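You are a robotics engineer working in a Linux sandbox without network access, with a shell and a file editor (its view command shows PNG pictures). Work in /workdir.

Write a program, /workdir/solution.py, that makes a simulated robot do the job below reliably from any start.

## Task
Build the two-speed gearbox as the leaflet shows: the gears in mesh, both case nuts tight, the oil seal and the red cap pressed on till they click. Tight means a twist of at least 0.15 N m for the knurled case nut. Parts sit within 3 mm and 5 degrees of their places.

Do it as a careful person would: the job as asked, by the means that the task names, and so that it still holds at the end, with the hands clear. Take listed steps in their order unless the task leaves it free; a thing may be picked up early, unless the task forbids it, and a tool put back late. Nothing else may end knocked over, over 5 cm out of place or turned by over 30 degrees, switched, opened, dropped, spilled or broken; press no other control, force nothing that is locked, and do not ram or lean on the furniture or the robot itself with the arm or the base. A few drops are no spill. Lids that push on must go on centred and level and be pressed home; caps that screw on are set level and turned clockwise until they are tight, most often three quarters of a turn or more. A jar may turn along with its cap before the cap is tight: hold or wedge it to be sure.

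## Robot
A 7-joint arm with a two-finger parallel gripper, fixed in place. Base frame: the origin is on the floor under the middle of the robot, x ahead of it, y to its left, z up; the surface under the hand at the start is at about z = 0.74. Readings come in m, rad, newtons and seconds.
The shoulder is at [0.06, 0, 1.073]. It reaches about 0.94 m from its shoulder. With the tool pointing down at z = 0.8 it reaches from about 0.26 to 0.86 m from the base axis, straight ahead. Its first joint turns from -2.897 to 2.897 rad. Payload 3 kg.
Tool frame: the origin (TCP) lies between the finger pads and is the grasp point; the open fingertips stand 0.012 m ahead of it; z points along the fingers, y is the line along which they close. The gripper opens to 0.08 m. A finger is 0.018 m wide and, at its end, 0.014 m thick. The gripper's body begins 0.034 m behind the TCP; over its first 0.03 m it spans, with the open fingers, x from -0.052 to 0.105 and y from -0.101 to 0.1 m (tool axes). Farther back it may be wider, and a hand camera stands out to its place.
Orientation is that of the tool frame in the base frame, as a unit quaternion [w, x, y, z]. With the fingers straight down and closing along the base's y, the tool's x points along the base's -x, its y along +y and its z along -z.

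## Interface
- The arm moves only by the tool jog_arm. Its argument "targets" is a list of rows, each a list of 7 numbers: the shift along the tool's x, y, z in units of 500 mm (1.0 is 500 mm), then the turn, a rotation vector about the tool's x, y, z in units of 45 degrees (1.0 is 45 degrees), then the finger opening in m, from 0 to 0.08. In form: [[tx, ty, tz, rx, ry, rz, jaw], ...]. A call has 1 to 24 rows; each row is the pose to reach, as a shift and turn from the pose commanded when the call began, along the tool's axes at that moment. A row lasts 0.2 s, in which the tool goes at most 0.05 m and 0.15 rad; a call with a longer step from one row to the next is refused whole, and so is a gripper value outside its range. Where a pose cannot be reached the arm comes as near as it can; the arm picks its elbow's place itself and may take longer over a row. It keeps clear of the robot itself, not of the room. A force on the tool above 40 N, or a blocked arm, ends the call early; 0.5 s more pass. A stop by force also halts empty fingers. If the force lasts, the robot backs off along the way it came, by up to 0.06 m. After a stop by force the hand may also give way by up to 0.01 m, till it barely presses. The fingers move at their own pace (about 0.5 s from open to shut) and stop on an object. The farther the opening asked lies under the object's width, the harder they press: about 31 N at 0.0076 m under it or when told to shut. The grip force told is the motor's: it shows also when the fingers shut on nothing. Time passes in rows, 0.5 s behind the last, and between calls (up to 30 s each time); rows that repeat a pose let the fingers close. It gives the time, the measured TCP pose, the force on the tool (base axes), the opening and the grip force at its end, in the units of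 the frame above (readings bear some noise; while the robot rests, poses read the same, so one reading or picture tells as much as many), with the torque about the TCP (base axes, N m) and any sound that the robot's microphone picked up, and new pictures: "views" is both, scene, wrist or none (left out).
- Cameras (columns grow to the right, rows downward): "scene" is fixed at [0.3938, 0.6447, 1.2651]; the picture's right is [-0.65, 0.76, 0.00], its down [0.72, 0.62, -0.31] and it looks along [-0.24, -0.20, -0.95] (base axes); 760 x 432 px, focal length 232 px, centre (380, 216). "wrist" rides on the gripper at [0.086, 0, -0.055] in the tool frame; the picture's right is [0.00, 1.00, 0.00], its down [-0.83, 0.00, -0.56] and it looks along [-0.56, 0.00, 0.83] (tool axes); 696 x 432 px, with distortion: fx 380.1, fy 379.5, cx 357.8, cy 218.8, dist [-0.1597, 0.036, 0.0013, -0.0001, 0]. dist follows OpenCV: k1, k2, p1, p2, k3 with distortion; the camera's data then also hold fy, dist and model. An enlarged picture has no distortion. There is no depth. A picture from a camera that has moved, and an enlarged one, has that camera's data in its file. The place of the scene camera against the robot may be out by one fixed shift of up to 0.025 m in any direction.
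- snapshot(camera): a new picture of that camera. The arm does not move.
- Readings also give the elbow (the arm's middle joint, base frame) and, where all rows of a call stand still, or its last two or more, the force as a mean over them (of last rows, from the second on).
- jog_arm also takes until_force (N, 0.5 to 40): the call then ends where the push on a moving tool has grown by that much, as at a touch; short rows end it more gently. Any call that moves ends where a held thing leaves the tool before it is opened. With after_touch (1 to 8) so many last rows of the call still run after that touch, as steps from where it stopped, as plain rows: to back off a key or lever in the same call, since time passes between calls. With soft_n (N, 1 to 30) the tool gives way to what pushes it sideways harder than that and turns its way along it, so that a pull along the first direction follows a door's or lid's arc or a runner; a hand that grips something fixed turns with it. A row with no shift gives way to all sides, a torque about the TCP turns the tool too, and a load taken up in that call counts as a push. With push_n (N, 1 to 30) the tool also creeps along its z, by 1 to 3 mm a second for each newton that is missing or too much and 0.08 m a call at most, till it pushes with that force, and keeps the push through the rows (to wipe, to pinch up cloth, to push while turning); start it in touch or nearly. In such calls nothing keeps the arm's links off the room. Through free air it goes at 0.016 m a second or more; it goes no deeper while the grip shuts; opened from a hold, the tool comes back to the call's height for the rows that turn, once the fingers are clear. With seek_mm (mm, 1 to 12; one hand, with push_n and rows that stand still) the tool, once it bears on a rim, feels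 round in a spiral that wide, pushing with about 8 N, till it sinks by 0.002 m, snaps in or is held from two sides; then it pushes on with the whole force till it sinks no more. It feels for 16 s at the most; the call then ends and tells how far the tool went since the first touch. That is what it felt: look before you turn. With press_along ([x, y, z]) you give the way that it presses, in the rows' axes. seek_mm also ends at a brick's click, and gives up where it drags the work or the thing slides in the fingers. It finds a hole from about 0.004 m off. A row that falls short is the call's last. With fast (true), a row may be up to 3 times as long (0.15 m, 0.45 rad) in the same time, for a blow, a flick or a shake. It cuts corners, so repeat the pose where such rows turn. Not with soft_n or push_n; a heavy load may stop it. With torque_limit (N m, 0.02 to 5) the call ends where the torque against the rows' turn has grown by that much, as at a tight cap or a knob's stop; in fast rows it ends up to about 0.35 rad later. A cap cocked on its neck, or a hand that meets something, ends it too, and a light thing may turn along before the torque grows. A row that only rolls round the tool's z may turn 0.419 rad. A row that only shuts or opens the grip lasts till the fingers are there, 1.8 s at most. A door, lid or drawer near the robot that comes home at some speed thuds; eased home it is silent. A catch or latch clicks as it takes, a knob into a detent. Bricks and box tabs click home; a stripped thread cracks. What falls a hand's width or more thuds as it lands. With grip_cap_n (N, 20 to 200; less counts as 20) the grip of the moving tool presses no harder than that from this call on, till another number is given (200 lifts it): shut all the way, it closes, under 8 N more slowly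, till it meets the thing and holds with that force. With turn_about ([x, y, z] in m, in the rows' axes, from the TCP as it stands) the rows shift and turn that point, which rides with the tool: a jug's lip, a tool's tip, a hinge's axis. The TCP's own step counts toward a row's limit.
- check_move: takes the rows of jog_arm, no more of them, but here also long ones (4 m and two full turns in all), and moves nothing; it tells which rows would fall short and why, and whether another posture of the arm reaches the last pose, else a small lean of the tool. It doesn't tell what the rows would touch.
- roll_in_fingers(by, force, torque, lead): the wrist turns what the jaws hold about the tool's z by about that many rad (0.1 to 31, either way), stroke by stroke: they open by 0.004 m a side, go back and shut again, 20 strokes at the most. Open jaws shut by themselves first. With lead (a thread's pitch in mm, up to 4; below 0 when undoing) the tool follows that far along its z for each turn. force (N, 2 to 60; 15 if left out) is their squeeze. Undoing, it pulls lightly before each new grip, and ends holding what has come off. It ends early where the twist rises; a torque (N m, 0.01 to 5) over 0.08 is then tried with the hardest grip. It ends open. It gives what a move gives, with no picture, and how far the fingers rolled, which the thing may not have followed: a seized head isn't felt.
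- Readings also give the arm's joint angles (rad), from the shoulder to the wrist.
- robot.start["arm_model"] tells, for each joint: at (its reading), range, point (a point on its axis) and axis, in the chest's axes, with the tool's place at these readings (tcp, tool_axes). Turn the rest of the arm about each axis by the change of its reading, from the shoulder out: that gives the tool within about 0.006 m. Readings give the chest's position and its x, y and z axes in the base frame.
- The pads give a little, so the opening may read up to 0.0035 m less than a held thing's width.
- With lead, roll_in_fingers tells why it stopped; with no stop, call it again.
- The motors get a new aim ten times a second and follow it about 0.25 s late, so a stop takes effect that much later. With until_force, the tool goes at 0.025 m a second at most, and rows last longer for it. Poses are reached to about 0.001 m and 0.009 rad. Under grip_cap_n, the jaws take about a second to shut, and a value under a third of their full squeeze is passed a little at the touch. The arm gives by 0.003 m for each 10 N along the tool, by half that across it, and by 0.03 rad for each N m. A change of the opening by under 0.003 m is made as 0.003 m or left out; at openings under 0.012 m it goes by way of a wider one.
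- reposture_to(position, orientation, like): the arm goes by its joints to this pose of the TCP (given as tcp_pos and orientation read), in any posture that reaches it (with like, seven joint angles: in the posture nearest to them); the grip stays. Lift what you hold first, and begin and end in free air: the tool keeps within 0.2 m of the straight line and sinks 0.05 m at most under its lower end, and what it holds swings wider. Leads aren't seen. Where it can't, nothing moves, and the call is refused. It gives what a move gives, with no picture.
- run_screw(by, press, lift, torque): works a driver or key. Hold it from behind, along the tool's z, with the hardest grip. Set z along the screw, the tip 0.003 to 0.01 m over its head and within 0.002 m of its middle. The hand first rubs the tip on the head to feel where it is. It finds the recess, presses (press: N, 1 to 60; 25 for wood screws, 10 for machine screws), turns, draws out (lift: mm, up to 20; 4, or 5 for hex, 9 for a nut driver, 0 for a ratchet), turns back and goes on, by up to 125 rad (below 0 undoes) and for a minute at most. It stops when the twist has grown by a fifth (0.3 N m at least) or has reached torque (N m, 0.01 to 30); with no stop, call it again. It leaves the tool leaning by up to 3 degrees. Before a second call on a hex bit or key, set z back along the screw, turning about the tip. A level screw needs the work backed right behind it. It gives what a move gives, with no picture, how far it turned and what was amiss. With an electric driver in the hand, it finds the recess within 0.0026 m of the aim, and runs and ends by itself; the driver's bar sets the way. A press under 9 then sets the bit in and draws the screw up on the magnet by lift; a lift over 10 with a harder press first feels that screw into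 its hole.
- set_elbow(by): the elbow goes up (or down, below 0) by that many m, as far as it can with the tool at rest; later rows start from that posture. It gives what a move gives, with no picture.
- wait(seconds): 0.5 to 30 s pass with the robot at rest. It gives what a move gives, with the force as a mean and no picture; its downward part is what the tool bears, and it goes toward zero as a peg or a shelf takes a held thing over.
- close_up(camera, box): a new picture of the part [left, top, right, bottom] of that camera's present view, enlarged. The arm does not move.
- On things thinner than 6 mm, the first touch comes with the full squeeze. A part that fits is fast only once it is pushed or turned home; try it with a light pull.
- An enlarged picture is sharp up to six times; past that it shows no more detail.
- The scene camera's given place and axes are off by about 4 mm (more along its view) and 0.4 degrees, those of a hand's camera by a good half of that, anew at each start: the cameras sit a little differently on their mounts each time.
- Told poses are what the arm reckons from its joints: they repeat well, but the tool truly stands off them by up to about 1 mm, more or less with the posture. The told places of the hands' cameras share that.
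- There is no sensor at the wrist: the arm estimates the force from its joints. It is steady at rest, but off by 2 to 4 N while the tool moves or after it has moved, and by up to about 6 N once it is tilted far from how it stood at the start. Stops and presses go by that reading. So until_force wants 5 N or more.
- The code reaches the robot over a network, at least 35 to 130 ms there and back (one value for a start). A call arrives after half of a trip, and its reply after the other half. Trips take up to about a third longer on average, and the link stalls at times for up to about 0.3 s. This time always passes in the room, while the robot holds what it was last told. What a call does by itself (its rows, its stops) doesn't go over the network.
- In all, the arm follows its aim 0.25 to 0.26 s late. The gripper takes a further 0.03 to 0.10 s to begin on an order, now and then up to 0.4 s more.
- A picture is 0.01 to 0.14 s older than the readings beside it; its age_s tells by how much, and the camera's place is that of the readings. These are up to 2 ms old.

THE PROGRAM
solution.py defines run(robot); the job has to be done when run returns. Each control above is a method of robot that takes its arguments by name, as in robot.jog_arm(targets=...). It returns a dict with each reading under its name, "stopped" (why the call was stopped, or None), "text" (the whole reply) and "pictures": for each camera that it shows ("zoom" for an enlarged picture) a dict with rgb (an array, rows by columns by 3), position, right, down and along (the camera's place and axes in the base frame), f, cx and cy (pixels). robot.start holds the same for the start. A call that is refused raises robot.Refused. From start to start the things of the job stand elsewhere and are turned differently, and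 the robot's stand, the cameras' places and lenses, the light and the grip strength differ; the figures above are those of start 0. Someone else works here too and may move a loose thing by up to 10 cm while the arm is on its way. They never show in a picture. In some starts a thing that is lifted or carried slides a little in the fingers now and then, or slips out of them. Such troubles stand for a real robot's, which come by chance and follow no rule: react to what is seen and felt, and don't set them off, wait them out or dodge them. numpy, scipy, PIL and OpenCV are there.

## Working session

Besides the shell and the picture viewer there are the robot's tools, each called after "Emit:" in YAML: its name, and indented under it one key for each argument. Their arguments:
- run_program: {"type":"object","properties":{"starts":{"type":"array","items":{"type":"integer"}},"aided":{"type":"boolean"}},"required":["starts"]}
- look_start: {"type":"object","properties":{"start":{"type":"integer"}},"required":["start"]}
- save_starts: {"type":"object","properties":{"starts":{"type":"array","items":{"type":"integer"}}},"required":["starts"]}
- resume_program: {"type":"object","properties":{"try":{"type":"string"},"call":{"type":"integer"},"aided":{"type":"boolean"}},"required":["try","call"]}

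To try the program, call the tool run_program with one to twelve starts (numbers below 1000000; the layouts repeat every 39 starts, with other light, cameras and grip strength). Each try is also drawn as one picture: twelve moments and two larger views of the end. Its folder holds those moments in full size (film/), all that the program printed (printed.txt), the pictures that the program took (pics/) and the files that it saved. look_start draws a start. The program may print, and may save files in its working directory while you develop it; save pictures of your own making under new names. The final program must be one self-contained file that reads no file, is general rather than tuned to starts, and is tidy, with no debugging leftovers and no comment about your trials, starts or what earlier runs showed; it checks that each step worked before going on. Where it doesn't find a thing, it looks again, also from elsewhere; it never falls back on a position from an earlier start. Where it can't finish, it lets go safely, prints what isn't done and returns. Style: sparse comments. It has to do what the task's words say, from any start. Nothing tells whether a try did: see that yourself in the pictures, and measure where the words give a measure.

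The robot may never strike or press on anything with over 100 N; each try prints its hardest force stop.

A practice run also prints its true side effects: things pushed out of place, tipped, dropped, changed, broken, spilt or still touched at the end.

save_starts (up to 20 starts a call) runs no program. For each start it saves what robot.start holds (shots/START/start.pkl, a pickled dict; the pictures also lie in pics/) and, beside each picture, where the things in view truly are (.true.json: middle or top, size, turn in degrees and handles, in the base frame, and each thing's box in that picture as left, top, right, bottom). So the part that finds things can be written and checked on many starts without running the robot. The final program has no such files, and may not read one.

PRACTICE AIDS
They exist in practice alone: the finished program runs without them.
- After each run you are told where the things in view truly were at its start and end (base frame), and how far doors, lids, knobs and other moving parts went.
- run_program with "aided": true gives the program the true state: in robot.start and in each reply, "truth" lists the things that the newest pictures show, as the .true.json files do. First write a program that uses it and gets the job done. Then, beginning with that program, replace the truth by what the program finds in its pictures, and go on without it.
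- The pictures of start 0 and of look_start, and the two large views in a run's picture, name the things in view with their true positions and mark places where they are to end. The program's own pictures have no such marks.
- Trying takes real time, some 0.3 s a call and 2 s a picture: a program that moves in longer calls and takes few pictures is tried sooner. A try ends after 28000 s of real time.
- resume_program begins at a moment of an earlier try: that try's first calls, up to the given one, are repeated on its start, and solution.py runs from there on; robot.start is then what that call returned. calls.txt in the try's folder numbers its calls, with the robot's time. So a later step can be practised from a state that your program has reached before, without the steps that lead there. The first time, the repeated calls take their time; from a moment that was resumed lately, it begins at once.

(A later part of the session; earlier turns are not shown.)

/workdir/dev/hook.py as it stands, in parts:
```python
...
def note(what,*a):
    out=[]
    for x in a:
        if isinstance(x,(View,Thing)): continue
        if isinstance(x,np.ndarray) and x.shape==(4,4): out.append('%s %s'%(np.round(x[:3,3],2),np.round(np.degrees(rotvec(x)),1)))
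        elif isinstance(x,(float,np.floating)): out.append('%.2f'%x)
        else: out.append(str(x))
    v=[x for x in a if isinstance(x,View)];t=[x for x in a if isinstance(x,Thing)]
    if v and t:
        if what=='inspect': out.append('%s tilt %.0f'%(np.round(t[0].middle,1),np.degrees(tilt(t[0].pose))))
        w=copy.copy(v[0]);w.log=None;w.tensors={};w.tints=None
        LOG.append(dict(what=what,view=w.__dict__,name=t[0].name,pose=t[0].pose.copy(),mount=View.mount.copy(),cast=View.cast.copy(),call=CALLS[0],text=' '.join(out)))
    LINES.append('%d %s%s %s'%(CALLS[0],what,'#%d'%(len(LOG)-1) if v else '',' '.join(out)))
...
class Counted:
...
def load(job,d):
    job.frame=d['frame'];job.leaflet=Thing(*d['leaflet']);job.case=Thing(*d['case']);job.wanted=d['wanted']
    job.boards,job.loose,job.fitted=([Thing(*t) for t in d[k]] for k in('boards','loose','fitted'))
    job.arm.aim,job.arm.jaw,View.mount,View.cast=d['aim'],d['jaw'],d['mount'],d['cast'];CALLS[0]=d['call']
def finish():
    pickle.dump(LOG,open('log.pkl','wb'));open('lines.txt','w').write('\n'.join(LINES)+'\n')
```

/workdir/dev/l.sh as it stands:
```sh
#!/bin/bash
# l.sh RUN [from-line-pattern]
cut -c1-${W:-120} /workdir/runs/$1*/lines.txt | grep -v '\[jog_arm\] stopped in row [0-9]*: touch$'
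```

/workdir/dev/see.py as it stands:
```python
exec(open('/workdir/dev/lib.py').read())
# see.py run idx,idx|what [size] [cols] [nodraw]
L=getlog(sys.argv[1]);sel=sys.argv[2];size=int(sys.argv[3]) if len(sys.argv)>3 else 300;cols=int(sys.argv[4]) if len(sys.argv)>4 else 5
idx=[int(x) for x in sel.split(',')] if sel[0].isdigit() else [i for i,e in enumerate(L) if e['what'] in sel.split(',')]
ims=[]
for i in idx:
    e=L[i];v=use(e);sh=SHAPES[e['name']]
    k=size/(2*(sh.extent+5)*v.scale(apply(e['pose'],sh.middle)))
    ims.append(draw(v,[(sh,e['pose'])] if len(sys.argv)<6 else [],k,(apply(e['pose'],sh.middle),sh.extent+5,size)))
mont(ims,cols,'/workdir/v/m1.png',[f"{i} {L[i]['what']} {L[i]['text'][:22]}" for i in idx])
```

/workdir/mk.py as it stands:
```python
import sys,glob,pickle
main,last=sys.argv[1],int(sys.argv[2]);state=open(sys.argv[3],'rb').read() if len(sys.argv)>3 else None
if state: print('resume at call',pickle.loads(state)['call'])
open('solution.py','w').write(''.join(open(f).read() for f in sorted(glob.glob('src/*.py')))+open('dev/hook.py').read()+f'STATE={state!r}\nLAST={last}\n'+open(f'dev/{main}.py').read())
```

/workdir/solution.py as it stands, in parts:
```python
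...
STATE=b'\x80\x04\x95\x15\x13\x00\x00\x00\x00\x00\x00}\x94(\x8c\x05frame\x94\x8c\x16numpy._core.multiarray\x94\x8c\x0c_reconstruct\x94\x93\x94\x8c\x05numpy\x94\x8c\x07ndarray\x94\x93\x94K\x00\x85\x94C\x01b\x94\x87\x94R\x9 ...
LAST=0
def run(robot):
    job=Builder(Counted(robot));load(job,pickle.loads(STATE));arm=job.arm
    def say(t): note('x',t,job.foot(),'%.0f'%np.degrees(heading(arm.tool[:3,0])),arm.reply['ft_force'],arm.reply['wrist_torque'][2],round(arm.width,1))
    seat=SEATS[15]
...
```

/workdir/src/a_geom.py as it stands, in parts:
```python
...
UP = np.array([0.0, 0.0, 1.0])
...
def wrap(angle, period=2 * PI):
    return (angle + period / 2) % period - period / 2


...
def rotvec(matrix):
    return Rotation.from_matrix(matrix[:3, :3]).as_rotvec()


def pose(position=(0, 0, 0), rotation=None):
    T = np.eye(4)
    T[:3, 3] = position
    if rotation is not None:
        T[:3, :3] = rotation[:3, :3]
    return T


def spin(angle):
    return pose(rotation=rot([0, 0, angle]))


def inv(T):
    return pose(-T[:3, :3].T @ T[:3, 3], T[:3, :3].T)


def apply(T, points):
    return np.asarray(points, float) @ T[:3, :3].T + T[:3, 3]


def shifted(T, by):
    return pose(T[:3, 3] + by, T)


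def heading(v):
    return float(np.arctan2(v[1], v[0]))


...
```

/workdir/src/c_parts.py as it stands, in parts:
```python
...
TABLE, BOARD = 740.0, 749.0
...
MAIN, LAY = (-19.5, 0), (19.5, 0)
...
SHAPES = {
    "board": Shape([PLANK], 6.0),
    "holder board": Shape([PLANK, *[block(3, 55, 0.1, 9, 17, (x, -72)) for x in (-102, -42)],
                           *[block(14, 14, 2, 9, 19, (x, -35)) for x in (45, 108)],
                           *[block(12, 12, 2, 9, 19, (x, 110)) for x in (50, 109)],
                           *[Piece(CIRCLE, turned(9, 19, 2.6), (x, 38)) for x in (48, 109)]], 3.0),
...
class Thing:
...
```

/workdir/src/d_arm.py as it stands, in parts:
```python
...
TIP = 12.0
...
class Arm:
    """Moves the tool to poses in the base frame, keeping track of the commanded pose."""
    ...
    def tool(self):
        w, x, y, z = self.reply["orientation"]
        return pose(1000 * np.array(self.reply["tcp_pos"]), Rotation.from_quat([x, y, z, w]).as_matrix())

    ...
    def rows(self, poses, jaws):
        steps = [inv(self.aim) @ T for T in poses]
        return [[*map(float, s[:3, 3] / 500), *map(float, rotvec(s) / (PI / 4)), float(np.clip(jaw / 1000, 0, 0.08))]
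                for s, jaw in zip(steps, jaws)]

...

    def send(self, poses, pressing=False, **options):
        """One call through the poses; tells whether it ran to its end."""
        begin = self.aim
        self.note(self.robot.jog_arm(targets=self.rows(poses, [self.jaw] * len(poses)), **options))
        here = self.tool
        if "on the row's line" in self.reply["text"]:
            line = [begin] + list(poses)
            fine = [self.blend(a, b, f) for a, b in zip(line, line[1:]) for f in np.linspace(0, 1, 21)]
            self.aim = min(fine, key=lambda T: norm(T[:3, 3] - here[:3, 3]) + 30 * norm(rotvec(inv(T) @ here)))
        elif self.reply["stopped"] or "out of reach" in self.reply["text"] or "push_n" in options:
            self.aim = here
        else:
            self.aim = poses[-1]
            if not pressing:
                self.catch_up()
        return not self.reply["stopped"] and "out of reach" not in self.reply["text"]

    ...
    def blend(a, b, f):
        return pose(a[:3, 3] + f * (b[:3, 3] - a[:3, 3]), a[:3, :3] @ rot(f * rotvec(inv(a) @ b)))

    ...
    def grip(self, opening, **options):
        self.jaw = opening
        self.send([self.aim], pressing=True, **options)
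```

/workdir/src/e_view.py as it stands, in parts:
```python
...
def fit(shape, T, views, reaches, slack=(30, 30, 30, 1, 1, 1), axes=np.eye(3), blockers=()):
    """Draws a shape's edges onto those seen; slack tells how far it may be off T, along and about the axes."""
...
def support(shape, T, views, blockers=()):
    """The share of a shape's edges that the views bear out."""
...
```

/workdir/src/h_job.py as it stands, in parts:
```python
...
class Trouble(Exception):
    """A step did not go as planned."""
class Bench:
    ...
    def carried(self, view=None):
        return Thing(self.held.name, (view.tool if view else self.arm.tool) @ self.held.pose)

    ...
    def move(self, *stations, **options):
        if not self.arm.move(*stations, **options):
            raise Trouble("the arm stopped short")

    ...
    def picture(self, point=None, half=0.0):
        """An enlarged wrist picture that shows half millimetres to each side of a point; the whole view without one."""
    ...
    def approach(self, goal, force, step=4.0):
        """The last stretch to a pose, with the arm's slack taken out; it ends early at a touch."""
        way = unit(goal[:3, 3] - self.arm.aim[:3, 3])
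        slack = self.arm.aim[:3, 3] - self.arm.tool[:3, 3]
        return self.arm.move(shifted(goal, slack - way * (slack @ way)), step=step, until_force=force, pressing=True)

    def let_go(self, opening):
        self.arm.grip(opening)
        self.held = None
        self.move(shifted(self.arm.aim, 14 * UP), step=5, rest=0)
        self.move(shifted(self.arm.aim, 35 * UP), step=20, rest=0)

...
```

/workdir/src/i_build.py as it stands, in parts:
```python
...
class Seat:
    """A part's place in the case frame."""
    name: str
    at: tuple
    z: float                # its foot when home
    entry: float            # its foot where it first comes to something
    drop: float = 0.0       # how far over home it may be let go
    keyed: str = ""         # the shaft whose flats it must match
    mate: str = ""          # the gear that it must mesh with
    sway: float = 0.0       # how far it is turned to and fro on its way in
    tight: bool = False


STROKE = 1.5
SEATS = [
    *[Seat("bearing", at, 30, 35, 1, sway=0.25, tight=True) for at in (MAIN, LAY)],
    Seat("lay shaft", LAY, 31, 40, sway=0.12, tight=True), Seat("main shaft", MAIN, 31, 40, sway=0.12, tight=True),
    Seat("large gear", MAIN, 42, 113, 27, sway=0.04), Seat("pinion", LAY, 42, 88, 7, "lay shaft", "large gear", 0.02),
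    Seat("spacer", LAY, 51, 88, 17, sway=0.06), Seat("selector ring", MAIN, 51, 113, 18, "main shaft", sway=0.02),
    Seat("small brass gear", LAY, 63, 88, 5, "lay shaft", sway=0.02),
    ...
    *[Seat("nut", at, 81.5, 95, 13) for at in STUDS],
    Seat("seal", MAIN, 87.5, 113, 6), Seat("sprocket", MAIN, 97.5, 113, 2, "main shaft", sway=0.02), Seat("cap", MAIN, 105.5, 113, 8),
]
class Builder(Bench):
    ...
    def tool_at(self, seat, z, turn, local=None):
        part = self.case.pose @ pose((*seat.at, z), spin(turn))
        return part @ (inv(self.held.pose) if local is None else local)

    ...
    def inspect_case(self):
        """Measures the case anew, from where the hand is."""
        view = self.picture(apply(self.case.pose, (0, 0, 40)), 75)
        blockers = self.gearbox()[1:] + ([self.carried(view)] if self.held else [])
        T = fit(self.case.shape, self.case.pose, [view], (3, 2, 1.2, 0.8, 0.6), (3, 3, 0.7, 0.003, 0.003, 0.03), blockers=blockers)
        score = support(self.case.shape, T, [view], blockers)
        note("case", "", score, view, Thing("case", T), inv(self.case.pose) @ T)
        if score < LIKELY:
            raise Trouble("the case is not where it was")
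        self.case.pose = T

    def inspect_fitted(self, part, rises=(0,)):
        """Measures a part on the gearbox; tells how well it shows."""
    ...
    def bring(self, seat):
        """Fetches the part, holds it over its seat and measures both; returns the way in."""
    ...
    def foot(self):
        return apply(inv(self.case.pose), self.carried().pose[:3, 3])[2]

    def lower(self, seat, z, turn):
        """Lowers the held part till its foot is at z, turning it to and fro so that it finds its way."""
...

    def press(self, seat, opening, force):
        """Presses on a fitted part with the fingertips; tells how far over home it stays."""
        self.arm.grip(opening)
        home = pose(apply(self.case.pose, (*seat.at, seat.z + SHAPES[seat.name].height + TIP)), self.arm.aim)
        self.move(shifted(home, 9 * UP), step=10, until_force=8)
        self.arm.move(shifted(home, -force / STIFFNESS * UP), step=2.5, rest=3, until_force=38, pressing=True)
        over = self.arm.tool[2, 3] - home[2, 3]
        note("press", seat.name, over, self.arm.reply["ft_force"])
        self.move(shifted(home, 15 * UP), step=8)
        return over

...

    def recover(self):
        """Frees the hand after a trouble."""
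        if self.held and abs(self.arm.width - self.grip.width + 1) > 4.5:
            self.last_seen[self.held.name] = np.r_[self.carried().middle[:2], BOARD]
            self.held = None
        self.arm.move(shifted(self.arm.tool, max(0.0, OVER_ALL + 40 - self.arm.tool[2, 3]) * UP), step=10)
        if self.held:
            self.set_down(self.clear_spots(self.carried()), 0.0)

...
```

```bash
cd /workdir && dev/l.sh 023
```

```text
362 inspect#0 nut 0.73 [644.   60.8 755.4] tilt 0
365 gripped nut 20.80 22 33.10
368 held#1 nut 0.82 [-0.34 -0.09 -0.04] [-0.   0.4  0.1]
369 case#2  0.73 [-0.51 -0.66 -0.02] [-0.1 -0.1  0. ]
371 x over 98.21 -46 [2.6, -1.0, -0.2] 0.16 20.80
372 x touch 89.11 -46 [1.6, -2.1, 1.8] 0.20 20.80
373 x 1 89.01 -74 [-0.4, -0.9, 8.6] 0.09 20.80
374 x 2 88.91 -103 [-0.6, -1.3, 7.5] 0.12 20.80
375 x 3 88.81 -132 [0.1, -0.8, 6.4] 0.14 20.80
379 x regrip 89.01 -46 [2.0, -2.5, 2.2] 0.00 20.60
380 held#3 nut [ 5.811e+01 -3.000e-02  8.865e+01] [ 0.  -0.  43.3]
381 x 1 89.01 -74 [-1.0, -1.0, 5.7] 0.04 20.60
382 x 2 88.91 -103 [-1.3, -2.6, 4.7] 0.00 20.60
383 x 3 88.91 -132 [-3.6, -1.7, 6.2] 0.07 20.60
387 x regrip 88.91 -46 [1.8, -2.1, 0.9] 0.00 20.80
388 held#4 nut [ 5.798e+01 -4.000e-02  8.823e+01] [-0.   0.1 43.3]
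389 x 1 88.91 -75 [-0.3, -0.9, 5.7] -0.02 20.80
390 x 2 88.81 -103 [0.2, -0.5, 5.5] 0.04 20.80
391 x 3 88.81 -132 [-4.1, 0.0, 8.1] 0.06 20.80
395 x regrip 89.11 -46 [2.0, -1.3, 1.3] -0.03 20.80
396 held#5 nut [5.834e+01 4.000e-02 8.813e+01] [-0.1 -0.1 43.3]
397 x 1 89.01 -74 [0.3, -0.2, 8.0] 0.03 20.80
398 x 2 88.91 -103 [-2.1, -1.9, 6.8] 0.04 20.80
399 x 3 88.91 -132 [-4.7, -0.3, 7.9] 0.07 20.80
403 x regrip 89.01 -46 [2.0, -2.5, 1.8] -0.04 20.80
404 held#6 nut [58.44  0.12 88.03] [ 0.  -0.2 43.1]
405 x 1 88.91 -74 [0.8, -0.3, 6.2] 0.03 20.80
406 x 2 88.81 -103 [-3.0, -0.6, 6.9] -0.09 20.80
407 x 3 88.81 -132 [-4.9, -1.4, 7.9] -0.02 20.80
411 x regrip 88.91 -46 [1.6, -1.3, 1.7] -0.02 20.60
412 held#7 nut [58.2   0.09 87.63] [-0.  -0.  43.3]
```

```bash
cd /workdir && cat > dev/exp.py <<'EOF'
def run(robot):
    job=Builder(Counted(robot));load(job,pickle.loads(STATE));arm=job.arm
    def say(t): note('x',t,job.foot(),'%.0f'%np.degrees(heading(arm.tool[:3,0])),arm.reply['ft_force'],arm.reply['wrist_torque'][2],round(arm.width,1))
    seat=SEATS[15]
    first,last,low=job.bring(seat)
    job.move(job.tool_at(seat,98,first),step=10)
    job.approach(job.tool_at(seat,87,first),6,1.0);say('touch')
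    z=job.foot()-1.5;stops=0
    for n in range(40):
        ok=arm.send([job.tool_at(seat,z,first+(last-first)*k/6) for k in (1,2,3,4,5,6,6)],pressing=True,torque_limit=0.3+0.15*stops);say(n)
        stops+=not ok
        if stops>3: break
        arm.grip(27);z=87
        arm.send([job.tool_at(seat,z,heading((inv(job.case.pose)@job.carried().pose)[:3,0])+wrap(first-heading((inv(job.case.pose)@job.carried().pose)[:3,0]))*k/4) for k in (1,2,3,4)]);arm.grip(0)
        if n%6==0 or not ok:
            v=job.picture(job.carried().middle,20);T=max((fit(job.held.shape,shifted(job.carried().pose,-d*UP),[v],(1.2,.7),(.2,.2,3,.05,.05,.01)) for d in(0,2,4,6)),key=lambda T:support(job.held.shape,T,[v]));note('held','nut',v,Thing('nut',T),inv(job.case.pose)@T)
    print(arm.reply['text'])
    finish()
EOF
sed -i 's/np.round(x\[:3,3\],2),np.round(np.degrees(rotvec(x)),1)/" ".join("%.2f"%u for u in x[:3,3]),"| "+" ".join("%.1f"%u for u in np.degrees(rotvec(x)))/' dev/hook.py
python3 mk.py exp 0 runs/020_start6/state15.pkl
```

```text
resume at call 360
```

Emit:
resume_program:
  try: "020_start6"
  call: 360

```text
start 6: the program ran to its end; ended at 894 s after 180 calls; force stops 0; side effects: gb nut1 is still touched; picture: runs/024_start6/film.png
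truly, at the start (base frame, m): gearbox case middle [0.566, -0.165, 0.787], turned -89.0 degrees; ball bearing middle [0.567, -0.016, 0.754], turned -72.0 degrees; ball bearing middle [0.471, -0.02, 0.752], turned -7.0 degrees; long main shaft middle [0.471, 0.09, 0.791], turned -91.0 degrees; short lay shaft middle [0.665, 0.112, 0.768], turned -113.0 degrees; large gear middle [0.444, -0.284, 0.753], turned 89.0 degrees; small pinion middle [0.513, -0.283, 0.753], turned 83.0 degrees; black selector ring middle [0.388, -0.559, 0.755], turned -173.0 degrees; bronze spacer middle [0.465, -0.478, 0.755], turned -11.0 degrees; large brass gear middle [0.655, -0.463, 0.753], turned -87.0 degrees; small brass gear middle [0.607, -0.313, 0.753], turned 115.0 degrees; thrust washer middle [0.508, -0.486, 0.758], turned -90.0 degrees; brass dowel middle [0.455, 0.121, 0.76], turned -26.0 degrees; green case gasket middle [0.436, 0.208, 0.758], turned -91.0 degrees; gearbox cover middle [0.582, 0.257, 0.773], turned 16.0 degrees; chain sprocket middle [0.51, -0.561, 0.753], turned -115.0 degrees
truly, at the end (base frame, m): gearbox case middle [0.566, -0.166, 0.787], turned -90.0 degrees; green case gasket middle [0.566, -0.166, 0.785], turned -89.0 degrees; gearbox cover middle [0.566, -0.167, 0.809], turned -89.0 degrees; chain sprocket middle [0.51, -0.561, 0.753], turned -115.0 degrees; knurled case nut middle [0.602, 0.13, 0.755], turned 154.0 degrees; knurled case nut middle [0.566, -0.224, 0.828], turned -37.0 degrees; green oil seal middle [0.579, -0.524, 0.753], turned 169.0 degrees; red shaft cap middle [0.616, -0.537, 0.755], turned -5.0 degrees; gear board middle [0.513, -0.416, 0.748], turned -90.0 degrees; gearbox leaflet middle [0.825, -0.215, 0.873], turned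 -90.0 degrees; gearbox shaft board middle [0.507, 0.135, 0.75], turned -91.0 degrees
time_s: 893.5
tcp_pos: [0.5655, -0.2248, 0.8427]
orientation: [0.002, 0.922, -0.388, 0.001]
ft_force: [-1.0, -2.8, 1.5]
mean force: [-0.64, -2.13, 1.77]
wrist_torque: [0.06, -0.06, -0.07]
grip_width: 0.0204
gripper_force: 33.0
joint angles: [-1.562, 0.915, 1.182, 2.122, -1.117, 0.96, -2.063]
elbow: [0.139, -0.2691, 1.2412]
joints allow a turn about the tool's z of: [5.411, -1.571]
chest position: [-0.0002, -0.0002, 1.0732]
chest axes: [[1.0, 0.0, 0.0001], [0.0, 1.0, 0.0001], [-0.0001, -0.0001, 1.0]]
```

```bash
cd /workdir && W=220 dev/l.sh 024
```

```text
362 inspect#0 nut 0.74 [644.1  60.8 755.4] tilt 0
365 gripped nut 21.00 22 32.90
368 held#1 nut 0.81 -0.36 -0.10 0.09 | -0.0 0.2 0.9
369 case#2  0.75 -0.18 -1.01 -0.09 | -0.1 -0.1 0.1
372 x touch 89.10 -46 [2.0, -1.5, 1.5] 0.12 21.00
373 x 0 88.91 -132 [-0.4, -1.0, 5.2] 0.04 21.00
377 held#3 nut 58.14 0.04 83.59 | 0.3 2.1 44.3
378 x 1 87.10 -132 [-0.5, -2.9, 0.8] -0.03 21.00
382 x 2 87.11 -132 [0.9, -2.3, 0.2] -0.02 21.00
386 x 3 87.10 -132 [0.2, -3.0, 0.8] 0.01 21.00
390 x 4 87.31 -132 [1.7, -1.4, 0.4] 0.04 20.80
394 x 5 87.41 -132 [0.8, -3.4, 0.9] 0.03 20.80
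398 x 6 87.11 -132 [1.1, -1.4, 3.3] 0.07 20.80
402 held#4 nut 58.17 -0.28 87.21 | -0.2 -0.0 44.2
403 x 7 87.11 -132 [2.0, -2.7, 1.3] 0.03 20.80
407 x 8 87.10 -132 [1.4, -3.0, 0.1] 0.06 21.00
411 x 9 87.40 -131 [1.3, -0.3, 2.6] 0.05 21.00
415 x 10 87.21 -132 [-0.3, -2.1, 2.2] -0.09 21.00
419 x 11 87.51 -132 [0.8, -0.6, 1.4] -0.01 20.60
423 x 12 87.11 -132 [0.8, -2.1, 0.6] 0.04 20.60
427 held#5 nut 58.37 -0.71 85.34 | -0.2 0.2 44.1
428 x 13 86.91 -132 [1.4, -2.0, 3.3] -0.06 20.40
432 x 14 86.81 -131 [2.0, -2.9, 1.1] 0.02 20.60
436 x 15 87.01 -132 [-0.3, -1.2, 0.9] 0.02 20.80
440 x 16 86.81 -132 [0.6, -5.2, 0.8] 0.01 20.80
444 x 17 87.11 -132 [1.1, -1.8, 1.9] -0.05 20.80
448 x 18 86.81 -132 [-3.0, -1.1, 3.7] -0.01 20.60
452 held#6 nut 58.47 -0.78 84.27 | 0.4 -0.8 44.1
453 x 19 86.91 -132 [0.4, -1.8, 1.3] 0.16 20.60
457 x 20 86.81 -132 [0.8, -4.1, 1.2] 0.01 20.40
461 x 21 87.21 -132 [0.4, -4.8, 0.3] -0.16 20.40
465 x 22 86.71 -132 [2.9, -1.2, 1.8] 0.17 20.60
469 x 23 86.71 -132 [0.4, -2.2, 1.0] -0.07 20.60
473 x 24 87.20 -132 [0.5, -2.3, -1.0] -0.07 20.80
477 held#7 nut 58.64 -0.95 82.75 | -0.1 0.1 44.0
478   [jog_arm] stopped in row 4: the torque grew by the amount asked; the commanded pose is now the measured one
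478 x 25 86.71 -87 [-0.1, -0.2, 1.3] -0.02 20.40
482 held#8 nut 58.58 -0.78 82.84 | -0.2 0.1 44.1
483 x 26 86.60 -131 [-0.5, -1.0, -0.8] 0.17 20.40
487 x 27 86.40 -132 [1.4, 0.5, 2.0] 0.30 20.40
491 x 28 86.50 -132 [0.7, -1.5, 2.7] 0.00 20.40
495 x 29 86.50 -132 [1.6, -2.3, 0.2] -0.06 20.40
499 x 30 86.51 -132 [2.0, 0.7, 0.5] 0.00 20.40
503 held#9 nut 58.50 -1.42 82.66 | -0.2 0.3 44.2
504 x 31 86.61 -132 [-0.9, 2.0, 2.8] -0.01 20.40
508 x 32 86.60 -132 [1.8, 1.7, -0.5] -0.09 20.60
512 x 33 86.51 -132 [-0.5, 0.6, 1.7] 0.07 20.40
516 x 34 86.61 -132 [1.0, -1.0, 3.1] -0.02 20.60
520 x 35 86.20 -132 [3.0, -2.1, 0.3] -0.09 20.60
524 x 36 86.50 -132 [0.2, -0.7, 3.1] 0.03 20.60
528 held#10 nut 58.94 -1.23 82.83 | -0.0 0.0 44.2
529 x 37 86.50 -131 [-2.5, 1.5, 0.8] 0.06 20.60
533 x 38 86.70 -132 [1.7, -0.3, 2.3] 0.08 20.60
537 x 39 86.60 -132 [0.1, -1.0, 1.4] -0.09 20.60
```

```bash
cd /workdir && cat > dev/exp.py <<'EOF'
def run(robot):
    arm=Arm(robot);T=arm.tool
    for n,(by,tq) in enumerate(((1.3,0.25),(1.3,0.25),(1.3,0.4),(1.3,1.0))):
        t=arm.reply['time_s']
        arm.note(robot.roll_in_fingers(by=by,force=25,torque=tq,lead=1.0));arm.aim=arm.tool
        print([l for l in arm.reply['text'].splitlines() if not l.startswith(('chest','joint','elbow','orient'))],np.degrees(rotvec(inv(T)@arm.tool)).round(0),[k for k in arm.reply] if n==0 else '')
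        arm.jaw=28;arm.move(T)
EOF
python3 mk.py exp 0
```

```text
(no output)
```

Emit:
resume_program:
  try: "024_start6"
  call: 472

```text
start 6: the program ran to its end; ended at 826 s after 8 calls; force stops 0; side effects: none; picture: runs/025_start6/film.png
truly, at the start (base frame, m): gearbox case middle [0.566, -0.165, 0.787], turned -89.0 degrees; ball bearing middle [0.567, -0.016, 0.754], turned -72.0 degrees; ball bearing middle [0.471, -0.02, 0.752], turned -7.0 degrees; long main shaft middle [0.471, 0.09, 0.791], turned -91.0 degrees; short lay shaft middle [0.665, 0.112, 0.768], turned -113.0 degrees; large gear middle [0.444, -0.284, 0.753], turned 89.0 degrees; small pinion middle [0.513, -0.283, 0.753], turned 83.0 degrees; black selector ring middle [0.388, -0.559, 0.755], turned -173.0 degrees; bronze spacer middle [0.465, -0.478, 0.755], turned -11.0 degrees; large brass gear middle [0.655, -0.463, 0.753], turned -87.0 degrees; small brass gear middle [0.607, -0.313, 0.753], turned 115.0 degrees; thrust washer middle [0.508, -0.486, 0.758], turned -90.0 degrees; brass dowel middle [0.455, 0.121, 0.76], turned -26.0 degrees; green case gasket middle [0.436, 0.208, 0.758], turned -91.0 degrees; gearbox cover middle [0.582, 0.257, 0.773], turned 16.0 degrees; chain sprocket middle [0.51, -0.561, 0.753], turned -115.0 degrees
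truly, at the end (base frame, m): gearbox case middle [0.566, -0.166, 0.787], turned -89.0 degrees; green case gasket middle [0.566, -0.166, 0.785], turned -89.0 degrees; gearbox cover middle [0.566, -0.166, 0.809], turned -89.0 degrees; chain sprocket middle [0.51, -0.561, 0.753], turned -115.0 degrees; knurled case nut middle [0.602, 0.13, 0.755], turned 154.0 degrees; knurled case nut middle [0.566, -0.224, 0.828], turned -14.0 degrees; green oil seal middle [0.579, -0.524, 0.753], turned 169.0 degrees; red shaft cap middle [0.616, -0.537, 0.755], turned -5.0 degrees; gear board middle [0.513, -0.416, 0.748], turned -90.0 degrees; gearbox leaflet middle [0.825, -0.215, 0.873], turned -90.0 degrees; gearbox shaft board middle [0.507, 0.135, 0.75], turned -91.0 degrees
['time_s: 792.6', 'tcp_pos: [0.5655, -0.2249, 0.8432]', 'ft_force: [0.4, -2.3, 2.0]', 'mean force: [0.77, -2.03, 1.78]', 'wrist_torque: [0.18, -0.1, -0.02]', 'grip_width: 0.0328', 'gripper_force: 0.1', 'fingers rolled: 1.292', 'strokes: 2'] [ 0.  0. 75.] ['stopped', 'text', 'time_s', 'tcp_pos', 'orientation', 'ft_force', 'mean force', 'wrist_torque', 'grip_width', 'gripper_force', 'joint angles', 'elbow', 'chest position', 'chest axes', 'fingers rolled', 'strokes', 'pictures']
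['time_s: 803.6', 'tcp_pos: [0.5661, -0.224, 0.8433]', 'ft_force: [1.0, -0.3, 1.3]', 'mean force: [1.19, -1.35, 1.09]', 'wrist_torque: [-0.21, 0.12, 0.13]', 'grip_width: 0.0325', 'gripper_force: 0.1', 'fingers rolled: 1.292', 'strokes: 2'] [ 0.  0. 75.] 
['time_s: 813.4', 'tcp_pos: [0.5653, -0.2252, 0.8435]', 'ft_force: [1.4, -1.0, -0.3]', 'mean force: [1.5, -1.01, 0.34]', 'wrist_torque: [-0.09, 0.16, 0.05]', 'grip_width: 0.0336', 'gripper_force: 0.1', 'fingers rolled: 1.292', 'strokes: 2'] [-0.  0. 75.] 
['time_s: 823.1', 'tcp_pos: [0.5655, -0.2252, 0.8425]', 'ft_force: [2.4, -2.7, 0.0]', 'mean force: [1.97, -2.31, 0.16]', 'wrist_torque: [0.24, 0.19, 0.09]', 'grip_width: 0.0336', 'gripper_force: 0.1', 'fingers rolled: 1.292', 'strokes: 2'] [-0. -0. 74.]
```

```bash
cd /workdir && cat > dev/exp.py <<'EOF'
def run(robot):
    arm=Arm(robot);T=arm.tool
    def stroke(jaw,lim,n=6):
        arm.jaw=28;arm.move(T);arm.grip(jaw)
        ok=arm.send([T@spin(1.5*k/n) for k in range(1,n+1)],pressing=True,torque_limit=lim)
        a=np.degrees(rotvec(inv(T)@arm.tool)[2]);arm.grip(28)
        return '%s:%s%.0f'%(lim,'' if ok else '*',a)
    print('open',[stroke(28,l) for l in(.05,.05,.1,.1,.15,.15,.2)])
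    print('free',[stroke(0,.3)])
    arm.jaw=28;arm.move(T);arm.grip(0);out=[]
    for k in range(1,25):
        arm.send([T@spin(.06*k)],pressing=True);out.append('%.0f:%.2f'%(np.degrees(rotvec(inv(T)@arm.tool)[2]),arm.reply['wrist_torque'][2]))
    print(' '.join(out));arm.grip(28)
    print('tight',[stroke(0,l) for l in(.15,.2,.2,.25,.25,.3,.3,.35,.35,.4,.4)])
    print('tight slow',[stroke(0,l,18) for l in(.15,.2,.25,.3,.35,.4)])
EOF
python3 mk.py exp 0
```

```text
(no output)
```

Emit:
resume_program:
  try: "024_start6"
  call: 472

```text
start 6: the program ran to its end; ended at 954 s after 127 calls; force stops 0; side effects: none; picture: runs/026_start6/film.png
truly, at the start (base frame, m): gearbox case middle [0.566, -0.165, 0.787], turned -89.0 degrees; ball bearing middle [0.567, -0.016, 0.754], turned -72.0 degrees; ball bearing middle [0.471, -0.02, 0.752], turned -7.0 degrees; long main shaft middle [0.471, 0.09, 0.791], turned -91.0 degrees; short lay shaft middle [0.665, 0.112, 0.768], turned -113.0 degrees; large gear middle [0.444, -0.284, 0.753], turned 89.0 degrees; small pinion middle [0.513, -0.283, 0.753], turned 83.0 degrees; black selector ring middle [0.388, -0.559, 0.755], turned -173.0 degrees; bronze spacer middle [0.465, -0.478, 0.755], turned -11.0 degrees; large brass gear middle [0.655, -0.463, 0.753], turned -87.0 degrees; small brass gear middle [0.607, -0.313, 0.753], turned 115.0 degrees; thrust washer middle [0.508, -0.486, 0.758], turned -90.0 degrees; brass dowel middle [0.455, 0.121, 0.76], turned -26.0 degrees; green case gasket middle [0.436, 0.208, 0.758], turned -91.0 degrees; gearbox cover middle [0.582, 0.257, 0.773], turned 16.0 degrees; chain sprocket middle [0.51, -0.561, 0.753], turned -115.0 degrees
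truly, at the end (base frame, m): gearbox case middle [0.565, -0.166, 0.787], turned -90.0 degrees; green case gasket middle [0.566, -0.166, 0.785], turned -89.0 degrees; gearbox cover middle [0.566, -0.167, 0.809], turned -89.0 degrees; chain sprocket middle [0.51, -0.561, 0.753], turned -115.0 degrees; knurled case nut middle [0.602, 0.13, 0.755], turned 154.0 degrees; knurled case nut middle [0.566, -0.224, 0.828], turned -35.0 degrees; green oil seal middle [0.579, -0.524, 0.753], turned 169.0 degrees; red shaft cap middle [0.616, -0.537, 0.755], turned -5.0 degrees; gear board middle [0.513, -0.416, 0.748], turned -90.0 degrees; gearbox leaflet middle [0.825, -0.215, 0.873], turned -90.0 degrees; gearbox shaft board middle [0.507, 0.135, 0.75], turned -91.0 degrees
open ['0.05:86', '0.05:*14', '0.1:*55', '0.1:*54', '0.15:86', '0.15:86', '0.2:86']
free ['0.3:86']
3:0.01 7:-0.04 10:0.00 14:-0.04 17:0.06 20:0.06 24:0.09 27:0.14 31:0.26 34:0.25 38:0.27 41:0.33 44:0.35 48:0.28 51:0.28 55:0.24 58:0.20 62:0.14 65:0.14 68:0.08 72:0.03 75:0.15 79:0.24 82:0.22
tight ['0.15:*2', '0.2:*18', '0.2:*23', '0.25:*19', '0.25:*24', '0.3:*25', '0.3:*28', '0.35:86', '0.35:*34', '0.4:*32', '0.4:86']
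tight slow ['0.15:*3', '0.2:*2', '0.25:*34', '0.3:*5', '0.35:*7', '0.4:86']
```

```bash
cd /workdir
python3 - <<'EOF'
p='src/d_arm.py';s=open(p).read()
s=s.replace('''    def send(self, poses, pressing=False, **options):
        """One call through the poses; tells whether it ran to its end."""
        begin = self.aim
        self.note(self.robot.jog_arm(targets=self.rows(poses, [self.jaw] * len(poses)), **options))
''','''    def send(self, poses, pressing=False, jaws=None, **options):
        """One call through the poses; tells whether it ran to its end."""
        begin = self.aim
        self.note(self.robot.jog_arm(targets=self.rows(poses, jaws or [self.jaw] * len(poses)), **options))
''')
open(p,'w').write(s)
p='src/i_build.py';s=open(p).read()
a=s.index('    def press(self');b=s.index('    def recover(self')
s=s[:a]+'''    def press(self, seat):
        """Presses a part home with the fingertips till it clicks."""
        self.arm.grip(seat.press)
        home = pose(apply(self.case.pose, (*seat.at, seat.z + SHAPES[seat.name].height + TIP)), self.arm.aim)
        self.move(shifted(home, 10 * UP), step=10, until_force=8)
        for depth in np.arange(-8, 20, 2.0):
            ok = self.arm.move(shifted(home, -depth * UP), step=2, pressing=True)
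            note("press", seat.name, depth, self.arm.tool[2, 3] - home[2, 3], self.arm.reply["ft_force"])
            if not ok or self.arm.heard:
                break
        self.move(shifted(home, 15 * UP), step=8)

    def screw_down(self, seat, first):
        """Turns the nut on, stroke by stroke, till the fingers slip on it."""
        self.approach(self.tool_at(seat, 86, first), 6, 1.0)
        if self.foot() > 91:
            raise Trouble("the nut does not go on")
        start = pose(self.tool_at(seat, 87, first)[:3, 3], self.arm.aim)
        stroke, stops = [start @ spin(STROKE * k / 4) for k in range(5)], 0
        self.arm.send([start], pressing=True)
        for count in range(45):
            free = self.arm.send(stroke[1:], pressing=True, torque_limit=0.2 if stops < 2 else 1.0)
            stops = stops + 1 if stops >= 2 or not free else 0
            note("stroke", count, free, self.arm.reply["wrist_torque"][2], self.arm.width)
            if stops == 4:
                return
            back = [self.arm.blend(self.arm.aim, start, k / 4) for k in (0, 1, 2, 3, 4, 4, 4)]
            self.arm.send(back, jaws=[27] * 6 + [0])
        raise Trouble("the nut does not get tight")

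    def install(self, seat):
        first, last, low = self.bring(seat)
        self.move(self.tool_at(seat, seat.entry + 3, first), step=10)
        if seat.name == "nut":
            self.screw_down(seat, first)
        else:
            if last != first:
                self.lower(seat, 66, first)
                self.move(self.tool_at(seat, 66, last))
            self.lower(seat, low, last)
        self.let_go(self.grip.width + 5)
        part = Thing(seat.name, pose((*seat.at, seat.z), spin(last)))
        self.fitted.append(part)
        self.wanted.remove(seat.name)
        if seat.press is not None:
            self.arm.heard = ""
            self.press(seat)
        self.arm.jaw = 80.0
        self.move(shifted(self.arm.aim, max(0.0, self.case.pose[2, 3] + max(140, seat.z + 65) - self.arm.aim[2, 3]) * UP), step=30)
        score, T = self.inspect_fitted(part, np.arange(0, low - seat.z + 6, 2.0))
        part.pose = pose(part.pose[:3, 3], spin(heading(T[:3, 0])))

'''+s[b:]
s=s.replace('''    tight: bool = False
''','''    tight: bool = False
    press: float = None     # the opening at which the fingertips press it on
''')
s=s.replace('''    Seat("seal", MAIN, 87.5, 113, 6), Seat("sprocket", MAIN, 97.5, 113, 2, "main shaft", sway=0.02), Seat("cap", MAIN, 105.5, 113, 8),''',
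'''    Seat("seal", MAIN, 87.5, 113, 6, sway=0.06, press=14.5), Seat("sprocket", MAIN, 97.9, 113, 2, "main shaft", sway=0.02),
    Seat("cap", MAIN, 105.5, 113, 8, sway=0.06, press=0),''')
s=s.replace('''(3, 3, 0.7, 0.003, 0.003, 0.03), blockers=blockers)''','''(3, 3, 0.1, 0.001, 0.001, 0.03), blockers=blockers)
        T = pose((*T[:2, 3], TABLE), spin(heading(T[:3, 0])))''')
s=s.replace('''        T = fit(self.case.shape, self.case.pose, [view]''','''        T = fit(self.case.shape, pose((*self.case.pose[:2, 3], TABLE), self.case.pose), [view]''')
open(p,'w').write(s)
EOF
python3 mk.py main1 20 runs/020_start6/state15.pkl
```

```text
resume at call 360
```

Emit:
resume_program:
  try: "020_start6"
  call: 360

```text
start 6: the program ran to its end; ended at 1063 s after 233 calls; force stops 0; side effects: none; picture: runs/027_start6/film.png
truly, at the start (base frame, m): gearbox case middle [0.566, -0.165, 0.787], turned -89.0 degrees; ball bearing middle [0.567, -0.016, 0.754], turned -72.0 degrees; ball bearing middle [0.471, -0.02, 0.752], turned -7.0 degrees; long main shaft middle [0.471, 0.09, 0.791], turned -91.0 degrees; short lay shaft middle [0.665, 0.112, 0.768], turned -113.0 degrees; large gear middle [0.444, -0.284, 0.753], turned 89.0 degrees; small pinion middle [0.513, -0.283, 0.753], turned 83.0 degrees; black selector ring middle [0.388, -0.559, 0.755], turned -173.0 degrees; bronze spacer middle [0.465, -0.478, 0.755], turned -11.0 degrees; large brass gear middle [0.655, -0.463, 0.753], turned -87.0 degrees; small brass gear middle [0.607, -0.313, 0.753], turned 115.0 degrees; thrust washer middle [0.508, -0.486, 0.758], turned -90.0 degrees; brass dowel middle [0.455, 0.121, 0.76], turned -26.0 degrees; green case gasket middle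 [0.436, 0.208, 0.758], turned -91.0 degrees; gearbox cover middle [0.582, 0.257, 0.773], turned 16.0 degrees; chain sprocket middle [0.51, -0.561, 0.753], turned -115.0 degrees
truly, at the end (base frame, m): gearbox case middle [0.566, -0.166, 0.787], turned -89.0 degrees; gearbox cover middle [0.566, -0.166, 0.809], turned -89.0 degrees; chain sprocket middle [0.566, -0.146, 0.84], turned -59.0 degrees; knurled case nut middle [0.565, -0.108, 0.828], turned -173.0 degrees; knurled case nut middle [0.567, -0.224, 0.828], turned -18.0 degrees; red shaft cap middle [0.566, -0.146, 0.851], turned 25.0 degrees; gearbox leaflet middle [0.825, -0.215, 0.873], turned -90.0 degrees; gear board middle [0.513, -0.416, 0.748], turned -90.0 degrees; gearbox shaft board middle [0.507, 0.135, 0.75], turned -91.0 degrees
593 ==== state 20  t=1063 cpu=16
```

```bash
cd /workdir && W=220 dev/l.sh 027 | grep -v 'stroke [0-9]* True'
```

```text
360 ==== state 15 nut t=628 cpu=1
362 inspect#0 nut 0.73 [644.1  60.9 755.4] tilt 0
365 gripped nut 21.00 22 33.10
368 held#1 nut 0.82 -0.66 -0.24 -0.22 | 0.0 0.5 0.0
369 case#2  0.64 -0.31 -0.86 1.06 | -0.1 -0.1 0.3
380   [jog_arm] stopped in row 4: the torque grew by the amount asked; the commanded pose is now the measured one
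380 stroke 3 False 0.10 21.00
392   [jog_arm] stopped in row 4: the torque grew by the amount asked; the commanded pose is now the measured one
392 stroke 9 False 0.13 20.60
424   [jog_arm] stopped in row 4: the torque grew by the amount asked; the commanded pose is now the measured one
424 stroke 25 False -0.22 20.40
426   [jog_arm] stopped in row 4: the torque grew by the amount asked; the commanded pose is now the measured one
426 stroke 26 False 0.11 20.60
435 fitted#3 nut 0.78 58.25 0.01 81.24 | 0.2 0.0 -42.0
435 ==== state 16 nut t=789 cpu=3
437 inspect#4 nut 0.80 [601.5 128.6 755.4] tilt 0
440 gripped nut 20.80 22 32.80
443 held#5 nut 0.80 0.14 0.16 0.09 | 0.2 -0.1 0.5
444 case#6  0.52 0.30 0.21 0.00 | 0.0 0.0 -0.9
461   [jog_arm] stopped in row 3: the torque grew by the amount asked; the commanded pose is now the measured one
461 stroke 6 False 0.14 20.60
467   [jog_arm] stopped in row 3: the torque grew by the amount asked; the commanded pose is now the measured one
467 stroke 9 False 0.02 20.80
475   [jog_arm] stopped in row 4: the torque grew by the amount asked; the commanded pose is now the measured one
475 stroke 13 False 0.10 20.80
487   [jog_arm] stopped in row 3: the torque grew by the amount asked; the commanded pose is now the measured one
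487 stroke 19 False 0.22 20.60
501   [jog_arm] stopped in row 4: the torque grew by the amount asked; the commanded pose is now the measured one
501 stroke 26 False -0.10 20.60
503   [jog_arm] stopped in row 4: the torque grew by the amount asked; the commanded pose is now the measured one
503 stroke 27 False 0.13 20.60
512 fitted#7 nut 0.75 -58.26 -0.33 81.13 | 0.3 -0.4 63.4
512 ==== state 17 seal t=945 cpu=5
514 inspect#8 seal 0.80 [ 578.2 -524.5  753. ] tilt 0
517 gripped seal 20.80 22 32.50
520 held#9 seal 0.81 -0.16 -0.24 -0.12 | -0.3 -0.3 0.7
521 case#10  0.59 0.32 -0.21 0.00 | 0.0 0.0 0.4
524 lower seal 92.00 91.59 0 [1.5, -0.7, 0.9]
530 press seal -8.00 7.70 [0.7, -1.5, 2.6]
531 press seal -6.00 6.40 [0.7, -0.3, 2.4]
532 press seal -4.00 4.30 [0.3, -0.8, 2.0]
533 press seal -2.00 2.20 [0.1, -1.6, 2.4]
534 press seal 0.00 1.20 [0.5, -0.8, 4.1]
535 press seal 2.00 1.10 [-1.6, -0.5, 9.2]
536 press seal 4.00 1.00 [-3.2, -0.3, 14.5]
537 press seal 6.00 0.90 [-4.8, 0.1, 20.0]
538 press seal 8.00 0.80 [-6.5, 0.4, 25.2]
539   [jog_arm] heard: snap | None
539 press seal 10.00 0.10 [-5.3, 0.5, 28.1]
542 fitted#11 seal 0.82 -19.26 0.14 88.04 | 0.6 -0.2 118.9
542 ==== state 18 sprocket t=988 cpu=10
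544 inspect#12 sprocket 0.61 [ 509.1 -562.1  753. ] tilt 0
547 gripped sprocket 52.50 51.60 33.00
550 held#13 sprocket 0.65 -0.21 0.11 -0.16 | -0.0 0.1 0.1
551 case#14  0.69 -0.30 -0.04 0.00 | 0.0 0.0 -0.0
552 fitted#15 main shaft 0.44 -19.59 0.11 31.18 | 0.3 0.1 90.1
555 lower sprocket 97.90 97.65 0 [1.3, -0.3, 1.7]
560 fitted#16 sprocket 0.58 -18.90 -0.09 97.28 | -1.2 0.6 150.3
560 ==== state 19 cap t=1014 cpu=12
562 inspect#17 cap 0.79 [ 615.3 -537.9  755.2] tilt 0
565 gripped cap 16.80 18 32.90
568 held#18 cap 0.76 -0.52 0.67 -0.50 | -0.1 -0.1 0.5
569 case#19  0.41 0.09 0.96 0.00 | 0.0 0.0 -0.9
572 lower cap 105.50 109.96 0 [0.8, 0.7, 2.8]
573 lower cap 105.50 109.86 1 [0.4, -0.5, 1.0]
575 lower cap 105.50 110.56 2 [0.6, -0.9, 3.1]
577 lower cap 105.50 106.06 3 [-2.2, -2.7, 1.1]
583 press cap -8.00 8.30 [0.9, -0.6, 1.4]
584 press cap -6.00 6.30 [1.0, -2.2, 1.7]
585 press cap -4.00 4.40 [0.8, -2.5, 1.9]
586 press cap -2.00 2.20 [1.1, -1.8, 0.4]
587 press cap 0.00 0.20 [0.9, -2.9, 1.4]
588 press cap 2.00 0.00 [0.2, -3.1, 5.5]
589 press cap 4.00 -0.20 [-1.4, -3.2, 10.9]
590   [jog_arm] heard: snap | None
590 press cap 6.00 -1.10 [-3.9, -4.1, 14.8]
593 fitted#20 cap 0.84 -18.96 -0.57 104.93 | 0.5 -0.7 121.3
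593 ==== state 20  t=1063 cpu=16
```

View /workdir/runs/027_start6/film.png

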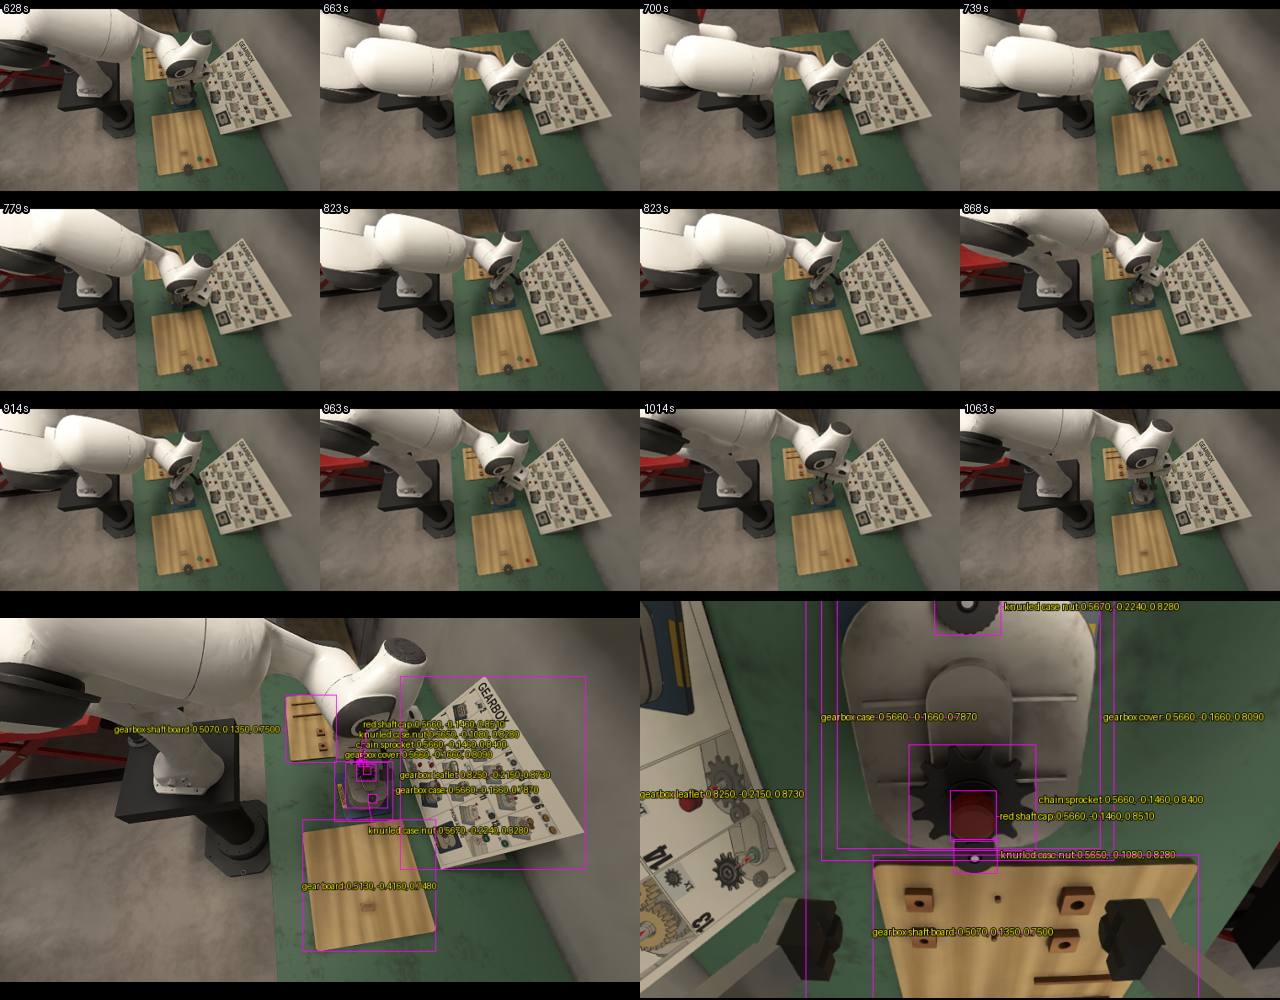

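```bash
cd /workdir
git init -q . 2>/dev/null; printf 'runs\nshots\nv\npics\nstart0\n*.pkl\n__pycache__\n' > .gitignore; git add -A >/dev/null 2>&1; git commit -qm "first full pass" 2>&1 | tail -1; python3 dev/see.py 027_start6 9,10,11,13,15,16,18,19,20,7 400 5; cat runs/027_start6/film/*.json 2>/dev/null | head -c 300; ls runs/027_start6 runs/027_start6/pics | head -30
```

```text
bash: line 174: git: command not found
runs/027_start6:
calls.txt
film
film.png
lines.txt
log.pkl
pics
printed.txt
solution.py
state15.pkl
state16.pkl
state17.pkl
state18.pkl
state19.pkl
state20.pkl

runs/027_start6/pics:
406_zoom.json
406_zoom.png
408_zoom.json
408_zoom.png
414_zoom.json
414_zoom.png
415_zoom.json
415_zoom.png
485_zoom.json
485_zoom.png
487_zoom.json
487_zoom.png
493_zoom.json
```

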